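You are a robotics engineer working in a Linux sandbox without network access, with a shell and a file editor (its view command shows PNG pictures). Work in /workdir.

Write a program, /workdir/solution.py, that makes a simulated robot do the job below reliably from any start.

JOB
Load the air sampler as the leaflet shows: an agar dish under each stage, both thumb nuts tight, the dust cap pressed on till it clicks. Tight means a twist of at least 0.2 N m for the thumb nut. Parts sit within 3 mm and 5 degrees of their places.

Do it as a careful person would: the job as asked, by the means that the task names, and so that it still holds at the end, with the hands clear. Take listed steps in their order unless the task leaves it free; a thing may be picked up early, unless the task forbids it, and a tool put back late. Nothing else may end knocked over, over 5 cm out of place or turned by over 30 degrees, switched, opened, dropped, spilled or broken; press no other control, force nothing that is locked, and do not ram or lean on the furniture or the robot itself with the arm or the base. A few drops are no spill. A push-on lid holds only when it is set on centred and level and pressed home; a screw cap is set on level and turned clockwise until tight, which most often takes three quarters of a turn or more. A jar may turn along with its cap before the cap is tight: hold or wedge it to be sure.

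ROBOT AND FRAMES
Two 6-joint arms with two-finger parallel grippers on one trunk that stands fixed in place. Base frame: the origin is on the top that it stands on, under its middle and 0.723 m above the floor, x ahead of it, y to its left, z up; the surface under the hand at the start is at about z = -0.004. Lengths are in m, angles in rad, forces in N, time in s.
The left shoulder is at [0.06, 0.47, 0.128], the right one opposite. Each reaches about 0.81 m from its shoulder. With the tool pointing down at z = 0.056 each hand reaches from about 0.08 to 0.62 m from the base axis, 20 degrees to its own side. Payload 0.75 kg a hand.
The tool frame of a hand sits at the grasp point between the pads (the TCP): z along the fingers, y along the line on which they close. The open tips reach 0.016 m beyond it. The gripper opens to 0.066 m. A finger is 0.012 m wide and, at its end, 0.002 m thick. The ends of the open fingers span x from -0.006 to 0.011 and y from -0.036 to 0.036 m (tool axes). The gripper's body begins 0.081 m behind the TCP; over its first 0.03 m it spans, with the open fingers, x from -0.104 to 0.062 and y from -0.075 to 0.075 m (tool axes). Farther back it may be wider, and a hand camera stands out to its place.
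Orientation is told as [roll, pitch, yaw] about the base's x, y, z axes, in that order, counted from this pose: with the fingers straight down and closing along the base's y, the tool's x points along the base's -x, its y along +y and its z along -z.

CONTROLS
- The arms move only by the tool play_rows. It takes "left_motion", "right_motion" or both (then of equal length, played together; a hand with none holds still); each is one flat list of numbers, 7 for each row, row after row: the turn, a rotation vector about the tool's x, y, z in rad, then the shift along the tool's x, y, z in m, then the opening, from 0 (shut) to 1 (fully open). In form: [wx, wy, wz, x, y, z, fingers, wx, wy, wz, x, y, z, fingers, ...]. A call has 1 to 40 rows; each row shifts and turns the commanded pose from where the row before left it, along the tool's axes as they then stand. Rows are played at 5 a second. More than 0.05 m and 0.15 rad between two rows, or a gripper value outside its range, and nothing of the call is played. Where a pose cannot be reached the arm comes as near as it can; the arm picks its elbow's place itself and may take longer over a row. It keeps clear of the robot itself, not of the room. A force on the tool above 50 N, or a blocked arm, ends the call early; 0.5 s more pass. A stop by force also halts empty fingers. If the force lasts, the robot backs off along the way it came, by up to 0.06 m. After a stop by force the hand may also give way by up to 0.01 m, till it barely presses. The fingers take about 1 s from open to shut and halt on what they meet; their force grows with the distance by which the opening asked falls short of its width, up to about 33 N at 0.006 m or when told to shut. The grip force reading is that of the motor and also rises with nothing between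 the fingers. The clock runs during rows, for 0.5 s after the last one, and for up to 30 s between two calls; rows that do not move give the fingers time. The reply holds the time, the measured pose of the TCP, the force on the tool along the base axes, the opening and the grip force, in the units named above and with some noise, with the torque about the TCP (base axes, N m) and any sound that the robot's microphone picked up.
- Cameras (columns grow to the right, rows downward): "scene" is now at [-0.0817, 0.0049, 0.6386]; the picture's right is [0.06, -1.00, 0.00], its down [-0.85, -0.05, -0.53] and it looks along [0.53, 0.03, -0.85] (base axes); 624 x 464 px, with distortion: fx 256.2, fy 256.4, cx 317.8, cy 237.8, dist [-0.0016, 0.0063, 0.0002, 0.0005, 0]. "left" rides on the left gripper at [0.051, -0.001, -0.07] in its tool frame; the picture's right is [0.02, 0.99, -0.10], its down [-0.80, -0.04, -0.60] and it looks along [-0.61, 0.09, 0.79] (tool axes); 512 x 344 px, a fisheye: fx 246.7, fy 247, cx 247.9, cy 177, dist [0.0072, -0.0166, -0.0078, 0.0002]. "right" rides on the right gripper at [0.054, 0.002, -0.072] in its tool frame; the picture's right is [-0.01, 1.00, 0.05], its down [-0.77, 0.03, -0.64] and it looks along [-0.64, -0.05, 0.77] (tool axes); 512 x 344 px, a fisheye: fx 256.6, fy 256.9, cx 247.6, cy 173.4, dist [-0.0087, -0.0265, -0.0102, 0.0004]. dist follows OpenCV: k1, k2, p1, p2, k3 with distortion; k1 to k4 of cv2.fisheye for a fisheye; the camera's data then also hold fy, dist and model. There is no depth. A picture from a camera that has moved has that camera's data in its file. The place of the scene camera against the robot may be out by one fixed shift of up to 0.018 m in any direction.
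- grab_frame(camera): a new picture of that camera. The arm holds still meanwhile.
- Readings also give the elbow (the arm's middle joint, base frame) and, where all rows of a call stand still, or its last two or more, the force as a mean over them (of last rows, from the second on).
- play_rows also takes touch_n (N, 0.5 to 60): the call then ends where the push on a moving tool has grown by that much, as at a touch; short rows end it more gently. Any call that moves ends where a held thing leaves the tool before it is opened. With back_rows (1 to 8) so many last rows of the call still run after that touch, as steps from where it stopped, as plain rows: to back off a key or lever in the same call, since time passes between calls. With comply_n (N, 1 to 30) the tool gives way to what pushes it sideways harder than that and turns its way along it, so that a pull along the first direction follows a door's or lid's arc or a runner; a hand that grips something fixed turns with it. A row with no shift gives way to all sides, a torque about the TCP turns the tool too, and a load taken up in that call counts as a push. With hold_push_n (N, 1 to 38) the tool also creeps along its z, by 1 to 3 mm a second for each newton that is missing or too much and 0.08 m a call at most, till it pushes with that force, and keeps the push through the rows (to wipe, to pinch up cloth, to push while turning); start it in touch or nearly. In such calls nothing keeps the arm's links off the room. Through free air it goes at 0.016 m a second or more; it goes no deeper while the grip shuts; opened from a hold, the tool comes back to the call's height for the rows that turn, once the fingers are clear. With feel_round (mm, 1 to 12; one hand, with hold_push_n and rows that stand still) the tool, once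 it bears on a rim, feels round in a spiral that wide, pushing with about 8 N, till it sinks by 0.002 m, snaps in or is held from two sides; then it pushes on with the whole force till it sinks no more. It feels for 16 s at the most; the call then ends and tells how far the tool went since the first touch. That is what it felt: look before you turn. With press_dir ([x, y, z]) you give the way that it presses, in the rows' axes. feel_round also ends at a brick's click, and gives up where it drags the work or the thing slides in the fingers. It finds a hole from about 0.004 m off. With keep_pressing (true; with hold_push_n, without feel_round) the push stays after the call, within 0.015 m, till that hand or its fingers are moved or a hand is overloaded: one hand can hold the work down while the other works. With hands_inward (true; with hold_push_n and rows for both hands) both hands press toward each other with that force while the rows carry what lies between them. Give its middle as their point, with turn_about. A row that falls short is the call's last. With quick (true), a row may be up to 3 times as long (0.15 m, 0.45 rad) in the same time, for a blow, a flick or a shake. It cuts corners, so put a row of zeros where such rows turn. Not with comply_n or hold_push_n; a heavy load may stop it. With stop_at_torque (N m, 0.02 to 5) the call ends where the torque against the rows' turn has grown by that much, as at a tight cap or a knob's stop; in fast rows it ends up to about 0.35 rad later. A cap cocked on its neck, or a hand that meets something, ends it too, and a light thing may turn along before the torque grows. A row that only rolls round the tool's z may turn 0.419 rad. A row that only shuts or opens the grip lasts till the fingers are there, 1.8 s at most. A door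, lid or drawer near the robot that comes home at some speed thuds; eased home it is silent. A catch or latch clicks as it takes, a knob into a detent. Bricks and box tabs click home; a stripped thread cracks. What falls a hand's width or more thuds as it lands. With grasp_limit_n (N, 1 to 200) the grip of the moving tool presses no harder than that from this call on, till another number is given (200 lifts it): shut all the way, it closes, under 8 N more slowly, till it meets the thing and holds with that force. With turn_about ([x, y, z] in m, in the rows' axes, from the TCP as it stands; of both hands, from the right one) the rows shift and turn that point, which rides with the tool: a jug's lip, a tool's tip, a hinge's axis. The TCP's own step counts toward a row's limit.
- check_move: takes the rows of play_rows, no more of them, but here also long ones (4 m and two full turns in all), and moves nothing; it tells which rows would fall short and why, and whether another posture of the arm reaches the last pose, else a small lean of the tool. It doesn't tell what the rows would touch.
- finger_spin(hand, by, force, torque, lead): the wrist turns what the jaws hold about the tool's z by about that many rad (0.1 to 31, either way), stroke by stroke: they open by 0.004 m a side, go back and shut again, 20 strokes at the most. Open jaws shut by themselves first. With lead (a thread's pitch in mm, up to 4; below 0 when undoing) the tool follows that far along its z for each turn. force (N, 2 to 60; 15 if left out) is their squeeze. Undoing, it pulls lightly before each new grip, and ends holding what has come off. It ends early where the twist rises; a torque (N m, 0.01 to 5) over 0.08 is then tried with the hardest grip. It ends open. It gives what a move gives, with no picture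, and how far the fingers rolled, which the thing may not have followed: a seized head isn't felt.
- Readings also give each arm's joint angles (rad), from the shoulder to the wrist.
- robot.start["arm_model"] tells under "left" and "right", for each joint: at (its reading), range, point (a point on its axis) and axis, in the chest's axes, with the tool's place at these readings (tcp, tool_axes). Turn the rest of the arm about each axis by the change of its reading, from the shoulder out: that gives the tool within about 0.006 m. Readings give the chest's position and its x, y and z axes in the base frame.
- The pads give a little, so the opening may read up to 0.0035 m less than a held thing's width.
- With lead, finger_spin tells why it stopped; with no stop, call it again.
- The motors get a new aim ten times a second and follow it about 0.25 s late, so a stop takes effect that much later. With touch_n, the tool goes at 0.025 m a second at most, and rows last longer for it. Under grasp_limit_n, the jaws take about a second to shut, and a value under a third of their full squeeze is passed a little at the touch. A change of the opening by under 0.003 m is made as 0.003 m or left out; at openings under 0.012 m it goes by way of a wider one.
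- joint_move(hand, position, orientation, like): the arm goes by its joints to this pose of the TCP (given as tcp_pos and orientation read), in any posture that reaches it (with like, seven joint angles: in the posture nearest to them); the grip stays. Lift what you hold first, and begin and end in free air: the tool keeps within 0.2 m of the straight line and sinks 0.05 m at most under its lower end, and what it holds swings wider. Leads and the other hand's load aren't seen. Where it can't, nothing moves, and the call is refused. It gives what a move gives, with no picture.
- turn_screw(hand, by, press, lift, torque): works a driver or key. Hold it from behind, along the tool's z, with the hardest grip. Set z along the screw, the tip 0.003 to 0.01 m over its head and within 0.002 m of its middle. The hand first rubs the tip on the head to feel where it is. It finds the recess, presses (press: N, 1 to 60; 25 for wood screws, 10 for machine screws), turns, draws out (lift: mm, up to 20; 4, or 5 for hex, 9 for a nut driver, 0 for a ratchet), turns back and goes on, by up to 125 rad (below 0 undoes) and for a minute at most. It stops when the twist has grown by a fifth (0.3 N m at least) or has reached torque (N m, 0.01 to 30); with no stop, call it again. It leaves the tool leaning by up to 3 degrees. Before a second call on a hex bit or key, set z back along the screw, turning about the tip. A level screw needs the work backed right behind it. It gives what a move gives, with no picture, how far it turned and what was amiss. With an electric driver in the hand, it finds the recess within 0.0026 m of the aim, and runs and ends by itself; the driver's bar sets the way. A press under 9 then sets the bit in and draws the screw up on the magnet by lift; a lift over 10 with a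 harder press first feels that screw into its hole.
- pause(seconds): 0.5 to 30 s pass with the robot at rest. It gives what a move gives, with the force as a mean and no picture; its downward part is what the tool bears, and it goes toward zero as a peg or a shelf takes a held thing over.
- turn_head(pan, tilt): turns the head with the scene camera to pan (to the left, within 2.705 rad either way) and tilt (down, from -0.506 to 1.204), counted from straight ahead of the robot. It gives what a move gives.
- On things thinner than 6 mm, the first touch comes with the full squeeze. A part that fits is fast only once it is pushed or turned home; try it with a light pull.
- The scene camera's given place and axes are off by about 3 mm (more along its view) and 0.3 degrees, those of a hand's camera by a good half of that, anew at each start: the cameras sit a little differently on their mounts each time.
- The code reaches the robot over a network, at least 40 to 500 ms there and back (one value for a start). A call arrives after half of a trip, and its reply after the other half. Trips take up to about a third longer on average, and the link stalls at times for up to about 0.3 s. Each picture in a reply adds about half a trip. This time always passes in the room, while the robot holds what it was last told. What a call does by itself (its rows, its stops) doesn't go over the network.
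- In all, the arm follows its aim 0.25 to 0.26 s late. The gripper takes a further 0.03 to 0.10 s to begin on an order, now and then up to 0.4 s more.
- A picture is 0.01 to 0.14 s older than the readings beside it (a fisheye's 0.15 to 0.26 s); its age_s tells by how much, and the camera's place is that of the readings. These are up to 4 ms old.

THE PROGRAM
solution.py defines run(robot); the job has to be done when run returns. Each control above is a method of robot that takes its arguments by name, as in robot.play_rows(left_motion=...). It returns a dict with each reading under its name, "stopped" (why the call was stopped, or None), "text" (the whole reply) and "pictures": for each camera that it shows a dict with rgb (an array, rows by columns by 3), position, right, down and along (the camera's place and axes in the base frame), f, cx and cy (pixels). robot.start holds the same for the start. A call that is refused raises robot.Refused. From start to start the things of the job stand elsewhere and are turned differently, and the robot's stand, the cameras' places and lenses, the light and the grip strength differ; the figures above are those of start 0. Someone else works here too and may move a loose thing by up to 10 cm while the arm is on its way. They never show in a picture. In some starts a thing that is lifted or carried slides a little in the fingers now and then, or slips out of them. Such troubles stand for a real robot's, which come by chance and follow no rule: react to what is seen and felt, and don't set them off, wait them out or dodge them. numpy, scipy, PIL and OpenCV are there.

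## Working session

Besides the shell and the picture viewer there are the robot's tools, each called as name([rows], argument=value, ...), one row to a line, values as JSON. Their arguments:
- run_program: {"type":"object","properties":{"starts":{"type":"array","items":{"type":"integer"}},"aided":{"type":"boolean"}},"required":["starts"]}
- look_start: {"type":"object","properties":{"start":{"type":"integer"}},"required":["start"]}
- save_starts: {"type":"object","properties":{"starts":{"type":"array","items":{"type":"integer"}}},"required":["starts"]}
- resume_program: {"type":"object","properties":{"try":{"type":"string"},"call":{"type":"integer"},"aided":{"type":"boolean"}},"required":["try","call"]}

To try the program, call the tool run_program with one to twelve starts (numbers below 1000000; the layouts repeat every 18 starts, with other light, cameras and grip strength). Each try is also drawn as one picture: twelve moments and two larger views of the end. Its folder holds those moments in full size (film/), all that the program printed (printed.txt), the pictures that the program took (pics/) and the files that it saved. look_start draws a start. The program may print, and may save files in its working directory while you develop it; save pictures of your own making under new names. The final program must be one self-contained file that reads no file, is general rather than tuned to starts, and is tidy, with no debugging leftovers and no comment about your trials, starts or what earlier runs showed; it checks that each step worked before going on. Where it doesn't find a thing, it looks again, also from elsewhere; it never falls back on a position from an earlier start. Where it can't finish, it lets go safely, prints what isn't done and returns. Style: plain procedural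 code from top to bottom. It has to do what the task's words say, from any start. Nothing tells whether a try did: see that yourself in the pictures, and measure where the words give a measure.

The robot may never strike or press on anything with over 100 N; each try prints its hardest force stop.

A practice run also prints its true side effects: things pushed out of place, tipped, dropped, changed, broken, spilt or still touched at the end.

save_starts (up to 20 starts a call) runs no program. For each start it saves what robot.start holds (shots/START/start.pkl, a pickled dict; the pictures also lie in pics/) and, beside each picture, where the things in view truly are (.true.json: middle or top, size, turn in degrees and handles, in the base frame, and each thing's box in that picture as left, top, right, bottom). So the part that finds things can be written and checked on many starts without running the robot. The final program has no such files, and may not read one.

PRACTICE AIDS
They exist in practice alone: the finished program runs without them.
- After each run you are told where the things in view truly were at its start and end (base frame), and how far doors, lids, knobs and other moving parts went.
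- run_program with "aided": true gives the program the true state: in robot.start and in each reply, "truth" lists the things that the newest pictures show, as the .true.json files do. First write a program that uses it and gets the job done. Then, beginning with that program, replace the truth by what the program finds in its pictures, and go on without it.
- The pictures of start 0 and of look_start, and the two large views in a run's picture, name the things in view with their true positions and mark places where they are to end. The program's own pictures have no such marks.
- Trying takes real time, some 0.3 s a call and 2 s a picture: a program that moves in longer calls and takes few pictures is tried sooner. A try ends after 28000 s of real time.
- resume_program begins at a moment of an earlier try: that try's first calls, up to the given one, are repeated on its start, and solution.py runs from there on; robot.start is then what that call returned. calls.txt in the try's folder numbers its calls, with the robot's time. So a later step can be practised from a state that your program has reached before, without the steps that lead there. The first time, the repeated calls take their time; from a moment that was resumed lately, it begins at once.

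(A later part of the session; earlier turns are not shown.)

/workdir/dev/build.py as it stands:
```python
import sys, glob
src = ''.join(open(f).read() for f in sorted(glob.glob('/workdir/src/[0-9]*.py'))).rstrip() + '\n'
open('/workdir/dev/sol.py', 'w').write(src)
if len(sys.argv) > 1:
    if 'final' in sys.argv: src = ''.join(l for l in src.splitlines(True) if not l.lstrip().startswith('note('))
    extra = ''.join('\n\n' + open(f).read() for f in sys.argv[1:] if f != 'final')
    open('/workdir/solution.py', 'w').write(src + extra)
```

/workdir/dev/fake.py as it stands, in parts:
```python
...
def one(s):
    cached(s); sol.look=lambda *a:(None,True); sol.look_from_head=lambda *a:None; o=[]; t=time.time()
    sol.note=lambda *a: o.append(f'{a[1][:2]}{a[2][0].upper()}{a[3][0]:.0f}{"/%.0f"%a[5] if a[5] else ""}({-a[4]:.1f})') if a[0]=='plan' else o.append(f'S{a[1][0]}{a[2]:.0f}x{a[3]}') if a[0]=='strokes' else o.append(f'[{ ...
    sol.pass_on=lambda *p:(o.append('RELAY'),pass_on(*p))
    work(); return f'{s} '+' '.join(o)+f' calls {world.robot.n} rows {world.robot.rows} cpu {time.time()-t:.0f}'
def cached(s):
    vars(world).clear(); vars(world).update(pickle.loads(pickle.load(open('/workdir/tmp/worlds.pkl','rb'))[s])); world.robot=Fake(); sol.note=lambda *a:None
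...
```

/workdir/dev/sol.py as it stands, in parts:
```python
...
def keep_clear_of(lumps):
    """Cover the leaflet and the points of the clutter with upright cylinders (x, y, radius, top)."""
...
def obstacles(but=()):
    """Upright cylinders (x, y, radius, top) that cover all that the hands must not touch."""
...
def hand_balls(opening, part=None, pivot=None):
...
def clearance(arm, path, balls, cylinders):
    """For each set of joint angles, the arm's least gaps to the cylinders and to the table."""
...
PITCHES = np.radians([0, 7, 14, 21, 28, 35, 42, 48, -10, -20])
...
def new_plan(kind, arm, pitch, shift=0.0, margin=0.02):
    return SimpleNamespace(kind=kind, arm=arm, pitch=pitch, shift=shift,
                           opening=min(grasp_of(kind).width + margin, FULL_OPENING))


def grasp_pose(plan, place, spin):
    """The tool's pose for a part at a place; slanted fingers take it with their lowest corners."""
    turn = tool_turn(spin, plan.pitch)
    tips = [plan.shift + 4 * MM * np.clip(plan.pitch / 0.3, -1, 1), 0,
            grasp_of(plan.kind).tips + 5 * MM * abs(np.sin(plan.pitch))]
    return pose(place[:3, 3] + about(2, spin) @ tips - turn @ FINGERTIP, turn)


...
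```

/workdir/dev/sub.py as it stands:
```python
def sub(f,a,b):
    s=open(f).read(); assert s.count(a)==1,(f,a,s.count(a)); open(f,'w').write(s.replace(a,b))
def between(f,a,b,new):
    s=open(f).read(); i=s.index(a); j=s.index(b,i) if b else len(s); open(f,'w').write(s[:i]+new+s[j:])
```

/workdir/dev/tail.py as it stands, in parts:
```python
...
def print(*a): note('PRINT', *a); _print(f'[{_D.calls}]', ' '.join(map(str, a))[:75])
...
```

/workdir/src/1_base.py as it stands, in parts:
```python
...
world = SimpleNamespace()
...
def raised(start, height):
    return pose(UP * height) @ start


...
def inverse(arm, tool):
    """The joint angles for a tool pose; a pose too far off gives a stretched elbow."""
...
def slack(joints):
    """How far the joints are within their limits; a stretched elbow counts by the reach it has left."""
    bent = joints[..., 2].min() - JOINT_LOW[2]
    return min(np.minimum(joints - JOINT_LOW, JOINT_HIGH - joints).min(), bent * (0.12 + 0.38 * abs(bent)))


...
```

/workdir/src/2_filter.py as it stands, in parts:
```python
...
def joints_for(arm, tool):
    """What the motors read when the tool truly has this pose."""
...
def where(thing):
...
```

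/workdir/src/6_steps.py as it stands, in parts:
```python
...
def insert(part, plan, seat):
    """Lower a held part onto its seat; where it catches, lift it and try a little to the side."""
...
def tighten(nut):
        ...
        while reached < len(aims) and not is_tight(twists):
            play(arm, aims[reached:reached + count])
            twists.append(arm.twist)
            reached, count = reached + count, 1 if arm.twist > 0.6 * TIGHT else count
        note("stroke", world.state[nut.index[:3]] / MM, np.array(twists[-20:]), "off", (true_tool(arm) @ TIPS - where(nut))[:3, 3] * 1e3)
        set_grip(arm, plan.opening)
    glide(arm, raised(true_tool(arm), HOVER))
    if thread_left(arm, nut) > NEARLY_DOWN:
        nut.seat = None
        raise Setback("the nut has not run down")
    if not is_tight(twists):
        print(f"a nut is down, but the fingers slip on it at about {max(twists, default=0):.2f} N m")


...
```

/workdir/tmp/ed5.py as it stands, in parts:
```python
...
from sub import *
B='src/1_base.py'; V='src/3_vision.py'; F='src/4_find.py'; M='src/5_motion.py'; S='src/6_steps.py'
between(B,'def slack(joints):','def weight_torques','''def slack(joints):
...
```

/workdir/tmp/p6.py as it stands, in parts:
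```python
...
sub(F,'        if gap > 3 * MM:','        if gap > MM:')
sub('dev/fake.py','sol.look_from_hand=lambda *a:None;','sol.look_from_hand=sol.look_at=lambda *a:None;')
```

```bash
cd /workdir && export OMP_NUM_THREADS=1 && python - <<'EOF'
import sys; sys.path.insert(0,'/workdir/dev')
from sub import *
sub('src/6_steps.py','''        nut.seat = None
''','''        nut.seat = world.offered = None
''')
sub('dev/fake.py','sol.look_closely=lambda *a:None;','sol.look_closely=sol.look_on_seat=lambda *a:None; sol.size_up=lambda *a:keep_clear_of(world.lumps[world.lumps[:,2]<0.1]);')
EOF
python dev/build.py dev/tail.py; timeout 570 python dev/fake.py 8 3 9 10 11 12 13 14 15 16 17 | sed "s/('setback:', Setback(//g" | cut -c1-520
```

```text
8 diR35(2.6) puR35(2.0) diR14(1.9) blR7(1.2) diR14(1.7) grR0(1.2) diR35(2.0) yeR7(1.2) diR-10(1.8) orR0(1.2) RELAY 'the dish is out of reach')) RELAY 'the dish is out of reach')) RELAY 'the dish is out of reach')) RELAY diL21(1.4) diR0(1.1) reR7(1.1) coR48(2.9) baR7(1.2) nuR-10(2.1) Sr0x50 nuR7(1.7) Sr0x50 RELAY caL7(1.1) caR7(1.8) calls 482 rows 3086 cpu 58
3 [bar -inf -inf] diL7(1.5) puR35(2.4) diL7(1.3) blR35(2.6) diL7(1.3) grR42(2.5) diL7(1.2) yeL7(1.2) diR21(2.5) orL21(1.9) diL7(1.2) reL14(1.4) coL14(1.2) RELAY 'the bar is out of reach')) RELAY 'the bar is out of reach')) RELAY 'the bar is out of reach')) baR28/-50(2.4) nuL21(1.9) Sl0x50 nuL28(2.5) Sr21x16 caR35(3.7) calls 425 rows 2938 cpu 40
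9 diL7(2.0) puL7(1.6) diL42(2.9) blL14(2.1) diL14(2.4) RELAY grR21(1.4) grL7(1.3) diL35(3.3) yeL7(1.2) diL7(1.2) RELAY orR7(1.1) orL7(1.2) RELAY diR14(1.3) diL0(1.1) reL48(2.6) coL7(1.1) baL7(1.2) nuL-10(1.8) Sl0x51 nuL21(2.1) Sl0x50 caL7(1.7) calls 502 rows 3212 cpu 47
10 [bar -2.4 -2.4] [orange -4.5 -3.6] RELAY orL7(2.4) diL7(1.7) puR42(3.9) diR7(2.2) blL0(2.1) diL7(1.5) grR7(1.8) diL0(1.4) yeR7(1.9) diL7(1.4) orL7(1.3) diL0(1.2) reL0(1.3) coL7(1.1) baL7(1.8) nuL14(1.9) Sl0x51 nuL14(2.0) Sr0x50 caR21(2.2) calls 456 rows 2935 cpu 54
11 [bar -2.3 -2.3] diL0(1.7) puL42(2.3) diL7(1.4) blR42(2.5) diL7(1.4) grL14(2.0) diL7(1.3) yeL7(1.3) diL7(1.2) orR21(2.1) diL7(1.1) reL7(1.2) coL7(1.1) baR28/-25(2.2) nuL7(1.7) Sl0x51 nuR21(1.9) Sl21x21 caL21(2.0) calls 436 rows 2816 cpu 43
12 [bar -2.3 -2.0] [yellow -2.0 -2.0] diL7(2.5) puR7(1.8) diL0(1.5) blR7(1.7) diL7(1.4) grR0(2.2) diL7(1.5) yeR7(2.1) diL7(1.3) orR7(1.3) diR7(1.3) reR7(1.3) coL21(1.3) baR14/-25(2.1) nuL7(1.8) Sl0x50 nuL21(2.3) Sr0x50 caL14(1.9) calls 445 rows 3116 cpu 49
13 [bar -2.5 -2.5] diL7(1.4) puR14(1.5) diR14(1.5) blR14(1.6) diL7(1.1) grR14(1.7) diL7(1.2) yeL7(1.2) diL7(1.2) orR21(1.7) diL14(1.6) reR21(1.6) coL14(1.2) baL21/-25(2.5) nuL7(1.7) Sl0x51 nuR28(2.3) Sr14x20 caR28(2.4) calls 418 rows 2753 cpu 24
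14 diL7(1.8) puR35(2.3) diL7(1.4) blR14(1.9) diL7(1.4) grR14(2.1) diR14(2.2) yeL7(1.4) diL7(1.3) orR21(2.1) diL14(1.8) reR21(1.8) coL14(1.3) baR28/-25(2.0) nuR48(3.0) Sl0x50 nuR21(1.9) Sr21x19 caL21(2.0) calls 439 rows 2942 cpu 38
15 diL42(2.4) puR7(2.2) diL7(1.7) blR7(1.3) diL14(1.7) grR7(1.4) diL14(1.5) yeR42(2.3) diL14(1.7) orR7(1.3) diL14(1.9) reR7(1.2) coL28(1.5) baR14/-25(1.7) nuL14(1.8) Sl14x19 nuR7(1.6) Sr0x51 caR21(1.9) calls 454 rows 3061 cpu 42
16 [nut -inf -inf] diL7(1.9) puR7(1.8) diL0(1.6) blR42(2.7) diR7(1.6) grR7(1.8) diL7(1.5) yeR7(1.7) diL7(1.3) orR7(1.3) diL0(1.3) reR7(1.3) coL14(1.2) baL7/-50(1.9) nuL7(1.8) Sl0x50 RELAY 'the nut is out of reach')) RELAY 'the nut is out of reach')) RELAY 'the nut is out of reach')) RELAY 'the nut is out of reach')) RELAY 'the nut is out of reach')) RELAY 'the nut is out of reach')) RELAY 'the nut is out of reach')) calls 367 rows 2429 cpu 61
17 [bar -2.0 -2.0] diR7(1.9) puR7(1.6) diL7(1.6) blR7(1.4) diL7(1.6) grR7(1.5) diR7(1.4) yeR7(1.3) diL7(1.4) orR7(1.2) diR0(1.2) reR7(1.4) coL21(1.3) baL21(2.2) nuL14(1.8) Sl0x51 nuL35(2.5) Sr0x49 caR28(2.2) calls 440 rows 2887 cpu 40
```

```bash
cd /workdir && export OMP_NUM_THREADS=1 && cat > tmp/w7.py <<'EOF'
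import sys; sys.path.insert(0,'/workdir/dev')
from fake import *
cached(int(sys.argv[1]))
for part in world.parts:
    if part.kind!=sys.argv[2]: continue
    print(where(part)[:3,3]); C=obstacles(but=[part])
    for arm,pitch in product(world.arms.values(),[*PITCHES,np.radians(52)]):
        plan=new_plan(part.kind,arm,pitch); best=[]
        for spin in np.arange(36)*np.pi/18:
            tool=grasp_pose(plan,where(part),spin); J=np.array([joints_for(arm,raised(tool,h)) for h in (0,.055)])
            g=clearance(arm,inverse(arm,tool)[None],hand_balls(plan.opening),C); best.append((slack(J),g[0][0],g[1][0],J[0,1],J[0,2],J[1,2]))
        b=max(best)
        if b[0]>-0.1: print(arm.name,round(np.degrees(pitch)),np.round(b,3).tolist())
EOF
python tmp/w7.py 16 nut | head -30
```

```text
[ 0.12  0.28 -0.01]
left 0 [0.463, 0.025, 0.003, -0.182, 2.587, 2.492]
left 7 [0.503, 0.011, 0.003, -0.141, 2.547, 2.456]
left 14 [0.54, 0.004, 0.003, -0.091, 2.51, 2.424]
left 21 [0.561, 0.003, 0.004, -0.043, 2.489, 2.41]
left 28 [0.555, 0.002, 0.004, -0.001, 2.487, 2.416]
left 35 [0.511, 0.006, 0.004, 0.038, 2.507, 2.445]
left 42 [0.444, 0.007, 0.004, 0.078, 2.546, 2.494]
left 48 [0.366, 0.009, 0.004, 0.11, 2.606, 2.564]
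left -10 [0.577, 0.022, 0.003, -0.065, 2.473, 2.389]
left -20 [0.689, 0.019, 0.004, 0.059, 2.361, 2.29]
left 52 [0.303, 0.007, 0.004, 0.213, 2.505, 2.476]
right 48 [0.017, 0.003, 0.004, 1.159, 0.561, 0.465]
right 52 [0.074, 0.001, 0.004, 1.1, 0.717, 0.671]
[ 0.4  -0.01 -0.01]
left 0 [0.023, -0.004, 0.003, 0.997, 0.674, 0.496]
left 7 [0.11, -0.005, 0.003, 0.893, 0.878, 0.763]
left 14 [0.234, -0.005, 0.003, 0.789, 1.089, 1.003]
left 21 [0.365, -0.004, 0.004, 0.708, 1.266, 1.195]
left 28 [0.483, -0.012, 0.004, 0.656, 1.4, 1.341]
left 35 [0.503, -0.012, 0.004, 0.674, 1.414, 1.363]
left 42 [0.496, -0.008, 0.004, 0.66, 1.504, 1.464]
left 48 [0.485, -0.008, 0.004, 0.715, 1.458, 1.428]
left -10 [0.192, -0.005, 0.003, 0.821, 1.024, 0.93]
left -20 [0.345, -0.008, 0.004, 0.725, 1.239, 1.168]
left 52 [0.498, -0.014, 0.004, 0.664, 1.606, 1.584]
right 0 [0.094, -0.006, 0.003, 0.902, 0.847, 0.723]
right 7 [0.183, -0.007, 0.003, 0.817, 1.012, 0.914]
right 14 [0.311, -0.011, 0.003, 0.725, 1.2, 1.12]
right 21 [0.445, -0.025, 0.004, 0.651, 1.363, 1.296]
```

```bash
cd /workdir && wc -l src/*.py
```

```text
  205 src/1_base.py
  160 src/2_filter.py
  345 src/3_vision.py
  205 src/4_find.py
  297 src/5_motion.py
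  686 src/6_steps.py
 1898 total
```

```bash
cd /workdir && cat src/1_base.py src/5_motion.py
```

```text
"""Load the six-stage air sampler as its leaflet shows.

The parts are found with the head camera and then measured by fitting their outlines to the
pictures of the hand cameras. One Kalman filter holds the places of all things together with the
errors of the arms and cameras, so every picture also calibrates the arm that took it.
"""
from collections import namedtuple
from itertools import product
from types import SimpleNamespace

import cv2
import numpy as np
from numpy.linalg import inv, norm, solve
from scipy.ndimage import label
from scipy.spatial.transform import Rotation

MM = 0.001
UP = np.array([0.0, 0.0, 1.0])

# ---------------------------------------------------------------------------------------------
# What the things look like. Sizes are in mm, before the width and height factors of the day.
# ---------------------------------------------------------------------------------------------

# Ranges of hue (degrees), saturation and brightness, on scales where the table has 0.3 and 1.
PAINTS = {
    "table": (192, 218, 0.22, 0.36, 0.72, 1.12),
    "purple": (246, 282, 0.33, 0.8, 0.45, 1.0),
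    "blue": (208, 232, 0.5, 0.95, 0.5, 1.1),
    "green": (125, 168, 0.35, 0.9, 0.4, 0.95),
    "yellow": (40, 66, 0.3, 0.95, 0.6, 1.35),
    "orange": (-14, 32, 0.3, 0.95, 0.5, 1.3),
    "red": (-20, 30, 0.3, 0.95, 0.45, 1.2),
    "agar": (27, 57, 0.4, 1.0, 0.92, 1.55),
    "brass": (36, 64, 0.35, 0.9, 0.25, 1.1),
    "sieve": (-45, 415, 0.0, 0.14, 0.85, 1.45),
    "white": (-45, 415, 0.0, 0.1, 1.07, 1.7),
    "alloy": (-45, 415, 0.0, 0.13, 0.78, 1.3),
    "steel": (150, 260, 0.03, 0.2, 0.78, 1.0),
    "rod": (180, 235, 0.1, 0.32, 0.55, 0.8),
    "grey": (-20, 440, 0.0, 0.22, 0.5, 0.68),
    "black": (-20, 440, 0.0, 0.25, 0.12, 0.45),
    "hole": (-45, 415, 0.0, 0.1, 0.1, 0.5),
    "clear": (10, 30, 0.1, 0.3, 0.8, 1.2),
}
PAINT = {name: number for number, name in enumerate(PAINTS)}
STAGES = ["purple", "blue", "green", "yellow", "orange", "red"]

# A round solid has the radius a at its foot and b at its top; a square one has the half sides
# a (along x) and b (along y). Bores are given as (y, radius).
Solid = namedtuple("Solid", "paint foot top a b bores y square", defaults=((), 0.0, False))

POST_Y = 80.0
PLATE_TOP = 11.0
HUB_TOP = 30.0
STAGE_STEP = 19.0
COLLAR = 4.8
POST_TOP = 177.5
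STUD_TOP = 206.0
HOSE_BARB = np.array([[36, 0, 28], [46, 0, 26], [56, 0, 26]])
SHAPES = {
    "sampler": [Solid("grey", 0, PLATE_TOP, 45, 100, square=True),
                Solid("alloy", PLATE_TOP, HUB_TOP, 30, 30),
                Solid("alloy", HUB_TOP, HUB_TOP + COLLAR, 26.8, 26.8, [(0, 24.5)]),
                Solid("hole", HUB_TOP, HUB_TOP + 0.1, 3.5, 3.5)]
               + [Solid("rod", PLATE_TOP, POST_TOP, 6, 6, y=y) for y in (-POST_Y, POST_Y)]
               + [Solid("rod", POST_TOP, STUD_TOP - 1.5, 3.8, 3.8, y=y) for y in (-POST_Y, POST_Y)],
    "dish": [Solid("clear", 0, 13, 23.5, 23.5, [(0, 22)]), Solid("agar", 6.7, 6.8, 22, 22)],
    "cone": [Solid("steel", 0, 11, 30, 30), Solid("steel", 11, 35.3, 30, 14.5),
             Solid("steel", 35.3, 63, 9, 9), Solid("hole", 63, 63.1, 6.2, 6.2)],
    "bar": [Solid("black", 0, 12, 15.7, 95, [(-POST_Y, 4.6), (0, 10.5), (POST_Y, 4.6)], square=True)],
    "nut": [Solid("brass", 4, 14, 12.8, 12.8), Solid("brass", 0, 4, 8.5, 8.5),
            Solid("hole", 14, 14.1, 4, 4)],
    "cap": [Solid("alloy", 0, 15.4, 12.3, 12.3), Solid("white", 15.4, 15.5, 12.3, 12.3)],
}
SHAPES.update({paint: [Solid(paint, 0, STAGE_STEP, 30, 30),
                       Solid(paint, STAGE_STEP, STAGE_STEP + COLLAR, 26.8, 26.8, [(0, 24.5)]),
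                       Solid("sieve", STAGE_STEP, STAGE_STEP + 0.1, 25, 25)] for paint in STAGES})

# The outline of a finger as its camera sees it, and further corners that close its body:
# tool x, distance outward from the pad, tool z.
FINGER_OUTLINE = np.array([[-20.4, 5.3, -35.1], [-1.3, -0.1, 16.7], [8.6, 0.3, 17.8], [16.6, 20.7, -25.3]])
FINGER_ROOT = np.array([[19.5, 28, -41], [32, 75, -38], [32, 150, -100], [-40, 40, -110], [-42, 11, -94]])
FINGERTIP = np.array([3.5, 0.0, 16.5]) * MM
FULL_OPENING = 0.066

world = SimpleNamespace()


class Setback(Exception):
    """A step did not work out and has to be tried anew."""


# ---------------------------------------------------------------------------------------------
# Poses (4 x 4 matrices) and the arms' kinematics
# ---------------------------------------------------------------------------------------------

UPPER_ARM = np.array([0.06, 0.0, 0.3])
FOREARM = 0.3
HAND = 0.1997
JOINT_LOW = np.array([-3.0, -1.75, 0.36, -3.0, 0.15, -3.05])
JOINT_HIGH = np.array([3.0, 1.2, 3.05, 3.0, 2.17, 3.05])
FINGERS_DOWN = np.diag([-1.0, 1.0, -1.0])


def about(axis, angle):
    """Rotation matrices about the x, y or z axis (0, 1, 2)."""
    i, j = (axis + 1) % 3, (axis + 2) % 3
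    turn = np.zeros(np.shape(angle) + (3, 3))
    turn[..., axis, axis] = 1
    turn[..., i, i] = turn[..., j, j] = np.cos(angle)
    turn[..., j, i] = np.sin(angle)
    turn[..., i, j] = -np.sin(angle)
    return turn


def pose(place=(0, 0, 0), turn=np.eye(3)):
    result = np.zeros(np.shape(turn)[:-2] + (4, 4))
    result[..., :3, :3], result[..., :3, 3], result[..., 3, 3] = turn, place, 1
    return result


def from_vector(vector):
    """The pose of a shift and a rotation vector."""
    return pose(vector[:3], cv2.Rodrigues(np.array(vector[3:6], float))[0])


def difference(to, since):
    """Shift and rotation vector from one pose to another, along the axes they are given in."""
    turn = Rotation.from_matrix(to[:3, :3] @ since[:3, :3].T).as_rotvec()
    return np.concatenate([to[:3, 3] - since[:3, 3], turn])


def displaced(start, vector):
    """The pose whose difference from start is the vector."""
    return pose(start[:3, 3] + vector[:3], from_vector(vector)[:3, :3] @ start[:3, :3])


def carry(frame, points):
    return np.asarray(points) @ np.swapaxes(frame[..., :3, :3], -1, -2) + frame[..., None, :3, 3]


def raised(start, height):
    return pose(UP * height) @ start


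def unit(vectors):
    return vectors / (norm(vectors, axis=-1, keepdims=True) + 1e-12)


def heading(vector):
    return np.arctan2(vector[1], vector[0])


def lean(frame):
    """The angle between a frame's z axis and the plumb line."""
    return np.arccos(np.minimum(abs(frame[..., 2, 2]), 1))


def links(arm, joints):
    """Elbow, wrist and tool pose for one or many sets of joint angles."""
    q = np.moveaxis(np.asarray(joints), -1, 0)
    upper = about(2, arm.side * q[0]) @ about(1, q[1])
    fore = upper @ about(1, q[2])
    turn = fore @ about(2, arm.side * q[3]) @ about(1, q[4]) @ about(2, arm.side * q[5])
    elbow = arm.shoulder + upper @ UPPER_ARM
    wrist = elbow + FOREARM * fore[..., 2]
    return elbow, wrist, pose(wrist + HAND * turn[..., 2], turn)


def forward(arm, joints):
    return links(arm, joints)[2]


def inverse(arm, tool):
    """The joint angles for a tool pose; a pose too far off gives a stretched elbow."""
    wrist = tool[:3, 3] - HAND * tool[:3, 2] - arm.shoulder
    upper, crook = norm(UPPER_ARM), np.arctan2(UPPER_ARM[0], UPPER_ARM[2])
    bend = np.arccos(np.clip((wrist @ wrist - upper ** 2 - FOREARM ** 2) / (2 * upper * FOREARM), -1, 1))
    slope = (np.arctan2(norm(wrist[:2]), wrist[2])
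             - np.arctan2(FOREARM * np.sin(bend), upper + FOREARM * np.cos(bend)))
    rest = (about(2, heading(wrist)) @ about(1, slope + bend)).T @ tool[:3, :3]
    return np.array([arm.side * heading(wrist), slope - crook, bend + crook,
                     arm.side * heading(rest[:, 2]), np.arccos(np.clip(rest[2, 2], -1, 1)),
                     arm.side * np.arctan2(rest[2, 1], -rest[2, 0])])


def slack(joints):
    """How far the joints are within their limits; a stretched elbow counts by the reach it has left."""
    bent = joints[..., 2].min() - JOINT_LOW[2]
    return min(np.minimum(joints - JOINT_LOW, JOINT_HIGH - joints).min(), bent * (0.12 + 0.38 * abs(bent)))


def weight_torques(arm, joints):
    """Roughly what the arm's own weight puts on each joint, in N m."""
    elbow, wrist, tool = links(arm, joints)
    on_wrist = 0.81 * tool[:3, 2] - 0.16 * tool[:3, 0]
    on_elbow = on_wrist + 15.8 * (wrist - elbow)
    on_shoulder = on_elbow + 26.8 * (elbow - arm.shoulder)
    hinge = about(2, arm.side * joints[0])[:, 1]
    wrist_hinge = tool[:3, :3] @ about(2, -arm.side * joints[5])[:, 1]
    axes = np.array([UP, hinge, hinge, arm.side * unit(wrist - elbow), wrist_hinge, UP])
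    levers = np.array([UP, on_shoulder, on_elbow, on_wrist, on_wrist, UP])
    return levers[:, 0] * axes[:, 1] - levers[:, 1] * axes[:, 0]


# ---------------------------------------------------------------------------------------------
# Moving the soft arms
# ---------------------------------------------------------------------------------------------

PARKED = np.array([0.1, -0.5, 1.3, 0.0, 1.7, 0.1])
TIPS = pose(FINGERTIP)

# Upright cylinders that cover the robot's trunk (x, y, radius, top) and an arm's foot (radius, top).
TRUNK = [(0, 0, 0.06, 0.12), (-0.01, 0, 0.04, 1.0), (-0.2, 0, 0.16, 1.0)]
FOOT = np.array([[0.105, 0.085], [0.055, 0.15]])

# Tiny steps are followed exactly only along with a larger move, such as this turn of the wrist.
WIGGLE = np.array([0, 0, 0, 0, 0, 0.025])

# Balls (x, y, z, radius in mm, tool frame) that cover the hand; a finger's y counts from its pad.
FINGER_BALLS = np.array([[3.5 + side * x, y, z, radius] for side in (-1, 1) for x, y, z, radius in [
    (3.5, 1, 15, 2), (4.5, 3, 7, 4), (6.5, 5, -3, 6), (8.5, 9, -17, 9), (12, 15, -36, 13), (11, 22, -60, 18)]])
BODY_BALLS = np.array([[x, y, -93, 14] for x in (-20, 12) for y in range(-63, 64, 18)]
                      + [[x, y, z, 18] for x in (-90, -65) for y in (-7, 7) for z in (-104, -126)]
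                      + [[-38, 0, -119, 18], [34, 0, -79, 16], [50, 0, -79, 16]]
                      + [[0, 0, z, 40] for z in (-135, -165, -200)])


def lead(arm, joints, way):
    """Where friction and weight leave each joint, counted from its aim, after a move that way."""
    torques = weight_torques(arm, joints)
    friction = np.array([2.5, 8, 9, 4, 4, 3]) + np.array([0, 1.4, 0, 0, 0, 0]) * abs(torques)
    return 0.001 * (np.array([0, 2.8, 1.3, 0, 0, 0]) * torques - way * friction)


def synchronise(arm, aim):
    """Rows only add to the arm's aim; this sets it outright, at or near the pose that it is in."""
    arm.aim = aim
    tool = arm.commanded = forward(arm, aim)
    try:
        take_readings(world.robot.joint_move(
            hand=arm.name, position=tool[:3, 3].tolist(), like=arm.posture,
            orientation=Rotation.from_matrix(tool[:3, :3] @ FINGERS_DOWN).as_euler("xyz").tolist()))
    except world.robot.Refused:
        take_readings(world.robot.pause(seconds=0.5))


def rows_through(arm, aims):
    """Rows are taken to four decimals, so each makes up for the rounding of the one before."""
    rows = []
    for before, after in zip([arm.aim] + aims, aims):
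        for count in range(1, 200):
            tools = forward(arm, np.linspace(before, after, count + 1))
            moves = np.array([difference(*pair) for pair in zip(tools[1:], tools)])
            if norm(moves[:, :3], axis=1).max() < 0.049 and norm(moves[:, 3:], axis=1).max() < 0.148:
                break
        for tool in tools[1:]:
            move = difference(inv(arm.commanded) @ tool, pose()).round(4)
            arm.commanded = arm.commanded @ from_vector(move)
            rows.append([*move[3:], *move[:3], arm.grip])
    return rows


def play(arm, aims, still=0, **options):
    """Send the aim through these joint angles; a call that is cut short is a setback."""
    rows = rows_through(arm, aims) + [[0.0] * 6 + [arm.grip]] * still
    arm.aim = aims[-1] if aims else arm.aim
    for first in range(0, len(rows), 40):
        motion = {arm.name + "_motion": np.ravel(rows[first:first + 40]).tolist()}
        reply = take_readings(world.robot.play_rows(**motion, **options))
        if reply["stopped"] or any("out of reach" in key for key in reply):
            synchronise(arm, arm.joints)
            if aims and not reply["stopped"]:
                arm.wariness += 4 * MM
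                way_back = aims[:norm(aims - arm.joints, axis=1).argmin()][::-1]
                play(arm, way_back[:4])
            raise Setback(reply["stopped"] or f"the {arm.name} hand fell short")


def aims_along(arm, path):
    """Aims that lie ahead of a path of joint angles by what friction holds the joints back."""
    aims = []
    for before, after in zip([arm.joints, *path], path):
        arm.way = np.where(abs(after - before) > 3e-4, np.sign(after - before), arm.way)
        if not aims:
            aims.append(before - lead(arm, before, arm.way))
        aims.append(after - lead(arm, after, arm.way))
    return aims


def follow(arm, path):
    play(arm, aims_along(arm, path))


def set_grip(arm, opening, **options):
    arm.grip = float(min(opening / FULL_OPENING, 1))
    play(arm, [], still=3, **options)


def reach_for(arm, tool):
    """The joint angles for a pose; where that is out of reach, the hand leans about its fingertips."""
    hinge = np.pad(unit(np.cross(UP, tool[:3, 3] - arm.shoulder)), (3, 0))
    for angle in sorted(np.linspace(-0.5, 0.5, 201), key=abs):
        joints = joints_for(arm, displaced(tool @ TIPS, angle * hinge) @ inv(TIPS))
        if slack(joints * [1, 1, 1, 1, 1, 0]) > 0.005:
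            return np.clip(joints, JOINT_LOW, JOINT_HIGH)
    raise Setback(f"the {arm.name} arm does not reach")


def glide(arm, *tools, pace=7 * MM):
    """Move the tool along straight lines through these poses."""
    path = []
    for start, tool in zip([true_tool(arm), *tools], tools):
        move = difference(tool, start)
        count = 1 + int(max(norm(move[:3]) / pace, norm(move[3:]) / 0.1))
        path += [reach_for(arm, displaced(start, move * part)) for part in np.arange(1, count + 1) / count]
    follow(arm, path)


def come_down(arm, tool):
    """Reach a pose from straight above, so that the joints are set to go on downward."""
    glide(arm, raised(tool, 7 * MM), tool, pace=6 * MM)


def nudge(arm, goal, pivot, sink=0.0):
    """Sink a little, while the light joints steer a frame on the tool over its goal."""
    now = true_tool(arm) @ pivot
    off = 0.75 * difference(goal, now) * [1, 1, 0, 1, 1, 1]
    righting = np.clip(off[3:5] * min(sink / 0.008, 0.5), -0.01, 0.01) * np.clip(slack(arm.joints) / 0.15, 0, 1)
    step = joints_for(arm, displaced(now, [0, 0, -sink, *righting, 0]) @ inv(pivot)) - arm.joints
    slopes = np.array([difference(true_tool(arm, arm.joints + 1e-5 * axis) @ pivot, now) / 1e-5
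                       for axis in np.eye(6)]).T
    # Friction holds the shoulder until its aim is far enough ahead; the others make up for that.
    idle = (arm.joints - lead(arm, arm.joints, 0.75 * np.sign(step)) - arm.aim)[1]
    off += slopes[:, 1] * np.clip(idle, min(step[1], 0), max(step[1], 0))
    step[2:] += solve(slopes[[0, 1, 2, 5], 2:], off[[0, 1, 2, 5]])
    play(arm, [arm.aim + step / 2 + WIGGLE, arm.aim + step - WIGGLE, arm.aim + step])


def centre(arm, goal, pivot, within):
    """Nudge until the frame is over its goal."""
    for _ in range(5):
        off = difference(goal, true_tool(arm) @ pivot)
        if norm(off[:2]) + abs(off[5]) * (0.05 if holds(arm, "bar") else 0.005) < within:
            return
        nudge(arm, goal, pivot)


def give(arm):
    """The angles by which the shoulder and the elbow yield to each newton that bears the tool."""
    elbow, _, tool = links(arm, arm.joints)
    levers = np.maximum(norm((tool[:3, 3] - [arm.shoulder, elbow])[:, :2], axis=1), 0.3)
    return levers / [265, 227 * np.clip((arm.joints[2] - 0.3) / 0.9, 0.1, 1)]


def bearing(arm):
    """The upward force on the tool that the shoulder and the elbow each feel beyond their friction."""
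    return (arm.aim + lead(arm, arm.joints, 1) - arm.joints)[1:3] / give(arm)


def lower(arm, goal, pivot, stride=3.5 * MM, press=5):
    """Go straight down to the goal unless something bears the tool; return the height over it."""
    unborne, owed = np.maximum(bearing(arm), 3), 0.0
    height = (true_tool(arm) @ pivot - goal)[2, 3]
    while height > MM:
        borne = np.maximum(bearing(arm) - unborne, 0)
        if borne.max() > press or arm.force[2] > 15 + press or owed > (6 + press) * MM:
            play(arm, [arm.aim - np.pad(borne * give(arm), (1, 3))])
            break
        sink = np.clip(0.6 * (height + owed), 1.3 * MM, stride)
        nudge(arm, goal, pivot, sink)
        before, height = height, (true_tool(arm) @ pivot - goal)[2, 3]
        owed += sink - (before - height)
        if before - height > 0.6 * sink:
            unborne, owed = np.clip(bearing(arm) + [0, 1.5], 0, 12), 0.0
    return height


def load(arm):
    return next((part for part in world.parts if part.base == arm.name), None)


def holds(arm, kind):
    return any(part.base == arm.name and part.kind == kind for part in world.parts)


def obstacles(but=()):
    """Upright cylinders (x, y, radius, top) that cover all that the hands must not touch."""
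    found = TRUNK + world.clutter
    found += [(*arm.shoulder[:2], *size) for arm in world.arms.values() for size in FOOT]
    found += [(x, y, 0.008, z) for x, y, z in carry(where(world.sampler), HOSE_BARB * scale())]
    for thing in known_things():
        if thing.base not in world.arms and not any(thing is other for other in but):
            for solid in SHAPES[thing.kind]:
                radius = 12 if solid.square else max(solid.a, solid.b)
                xs, ys = [np.linspace(9 - half, half - 9, int(half / 9) + 1) if solid.square else [0]
                          for half in (solid.a, solid.b)]
                tops = carry(where(thing), [np.array([x, solid.y + y, solid.top]) * scale() for x in xs for y in ys])
                found += [(x, y, radius * scale()[0], z) for x, y, z in tops if solid.paint not in ("hole", "sieve")]
    return np.array(found, np.float32)


def hand_balls(opening, part=None, pivot=None):
    balls = [BODY_BALLS * MM]
    for side in (-1, 1):
        balls.append(np.column_stack([finger_points(FINGER_BALLS[:, :3], side, opening), FINGER_BALLS[:, 3] * MM]))
    if part:
        rim = np.vstack(solid_edges(SHAPES[part.kind][0]._replace(foot=0, top=1, bores=()), UP, 14))[:, :3]
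        underside = carry(pivot, np.vstack([rim, rim * [0.3, 1, 1]]) * scale())
        balls.append(np.column_stack([underside, np.full(len(underside), MM)]))
    return np.vstack(balls)


def gaps_to(cylinders, points):
    beside = np.hypot(points[..., :1] - cylinders[:, 0], points[..., 1:2] - cylinders[:, 1]) - cylinders[:, 2]
    return np.maximum(beside, points[..., 2:] - cylinders[:, 3]).min(2, initial=0.1)


def clearance(arm, path, balls, cylinders):
    """For each set of joint angles, the arm's least gaps to the cylinders and to the table."""
    elbow, wrist, tool = links(arm, path)
    points = np.float32(np.hstack([carry(tool, balls[:, :3]), np.linspace(wrist, elbow, 6, axis=1),
                                   np.linspace(elbow, arm.shoulder, 5, axis=1)[:, 1:3]]))
    radii = np.float32(np.append(balls[:, 3], [0.04, 0.04, 0.035, 0.035, 0.04, 0.055, 0.03, 0.03]))
    low, high = points.min(1)[:, None] - 0.08, points.max(1)[:, None] + 0.08
    middles, sizes = cylinders[:, :2], cylinders[:, 2:3]
    near = ((middles + sizes > low[..., :2]) & (middles - sizes < high[..., :2])).all(2) & (cylinders[:, 3] > low[..., 2])
    gaps = gaps_to(cylinders[near.any(0)], points) - radii
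    # The arm also shies away from its own foot by where its motors believe the hand to be.
    believed = carry(forward(arm, path - world.state[arm.offsets]), balls[:, :3]) - arm.shoulder * [1, 1, 0]
    to_foot = gaps_to(np.pad(FOOT, [(0, 0), (2, 0)]), believed) - balls[:, 3] - arm.wariness
    return np.hstack([gaps, to_foot]).min(1), (points[..., 2] - radii).min(1) - table_height()


def travel(arm, goal):
    """Go to these joint angles along a short way that keeps clear of everything."""
    part = load(arm)
    balls = hand_balls(max(arm.opening, arm.grip * FULL_OPENING), part, part and inv(true_tool(arm)) @ where(part))
    cylinders = obstacles()
    ends = np.array([arm.joints, goal])
    errors = np.array([inverse(arm, true_tool(arm, joints)) - joints for joints in ends])
    errors = (errors + np.pi) % (2 * np.pi) - np.pi

    def trace(corners):
        corners = np.vstack([ends[0], np.clip(corners, JOINT_LOW + 0.1, JOINT_HIGH - 0.03), ends[1]])
        marks = np.append(0, np.cumsum(norm(np.diff(corners, axis=0) * [0.45, 0.4, 0.3, 0.2, 0.2, 0.1], axis=1)))
        along = np.linspace(0, marks[-1], 3 + int(marks[-1] / 0.02))
        path = np.column_stack([np.interp(along, marks, column) for column in corners.T])
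        gaps = np.minimum(*clearance(arm, path + np.linspace(*errors, len(path)), balls, cylinders))
        tight = (np.maximum(0.035 - gaps, 0) / 0.012) ** 3 + 50 * np.maximum(lean(forward(arm, path)) - 0.7, 0)
        return SimpleNamespace(corners=corners[1:-1], path=path, gaps=gaps, excess=marks[-1] * tight.mean(),
                               cost=marks[-1] * (1 + tight.mean()))

    def lifted(joints, height):
        tool = raised(forward(arm, joints), height)
        return np.clip(inverse(arm, tool), JOINT_LOW, JOINT_HIGH)

    best = trace(np.linspace(*ends, 5)[1:-1])
    for height in (0.03, 0.08, 0.15, 0.24):
        if best.excess > 0.05:
            tops = [lifted(joints, height) for joints in ends]
            best = min(best, trace(np.linspace(*tops, 3)), key=lambda way: way.cost)
    needed = min(0.018, best.gaps[0] - 2 * MM, best.gaps[-1] - 2 * MM)
    for attempt in range(500):
        if best.gaps.min() > needed and (best.excess < 0.05 or attempt > 40):
            break
        scatter = world.random.normal(size=(3, 6)) * (world.random.random((3, 1)) < 0.5)
        best = min(best, trace(best.corners + scatter * world.random.choice([0.04, 0.12, 0.4])),
                   key=lambda way: way.cost)
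    if best.gaps.min() < min(needed - 2 * MM, 6 * MM):
        raise Setback(f"no clear way for the {arm.name} arm")
    last = len(best.path) - 1
    paces = np.clip(best.gaps / 0.022, 0.5, 2.0)
    stops = [0.0]
    while stops[-1] < last:
        pace = paces[max(int(stops[-1]) - 1, 0):int(stops[-1]) + 4].min()
        stops.append(min(stops[-1] + min(pace, 0.4 + stops[-1] / 2, 0.15 + (last - stops[-1]) / 3), last))
    follow(arm, np.column_stack([np.interp(stops[1:], np.arange(last + 1), column) for column in best.path.T]))


def parked(arm):
    return abs(arm.joints - PARKED).max() < 0.1


def park(arm):
    """Put an arm out of the way; as long as the room is unknown, by rising first."""
    if not parked(arm) and world.clutter:
        travel(arm, PARKED)
    elif not parked(arm):
        synchronise(arm, arm.joints)
        waist, roll = arm.joints[[0, 5]]
        follow(arm, np.array([[waist, -0.15, 1.12, *PARKED[3:5], roll], [waist, *PARKED[1:5], roll], PARKED]))


def go_to(arm, tool):
    """Take the tool to a pose, once the other arm is out of the way."""
    for other in world.arms.values():
        if other is not arm:
            park(other)
    travel(arm, reach_for(arm, tool))
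```

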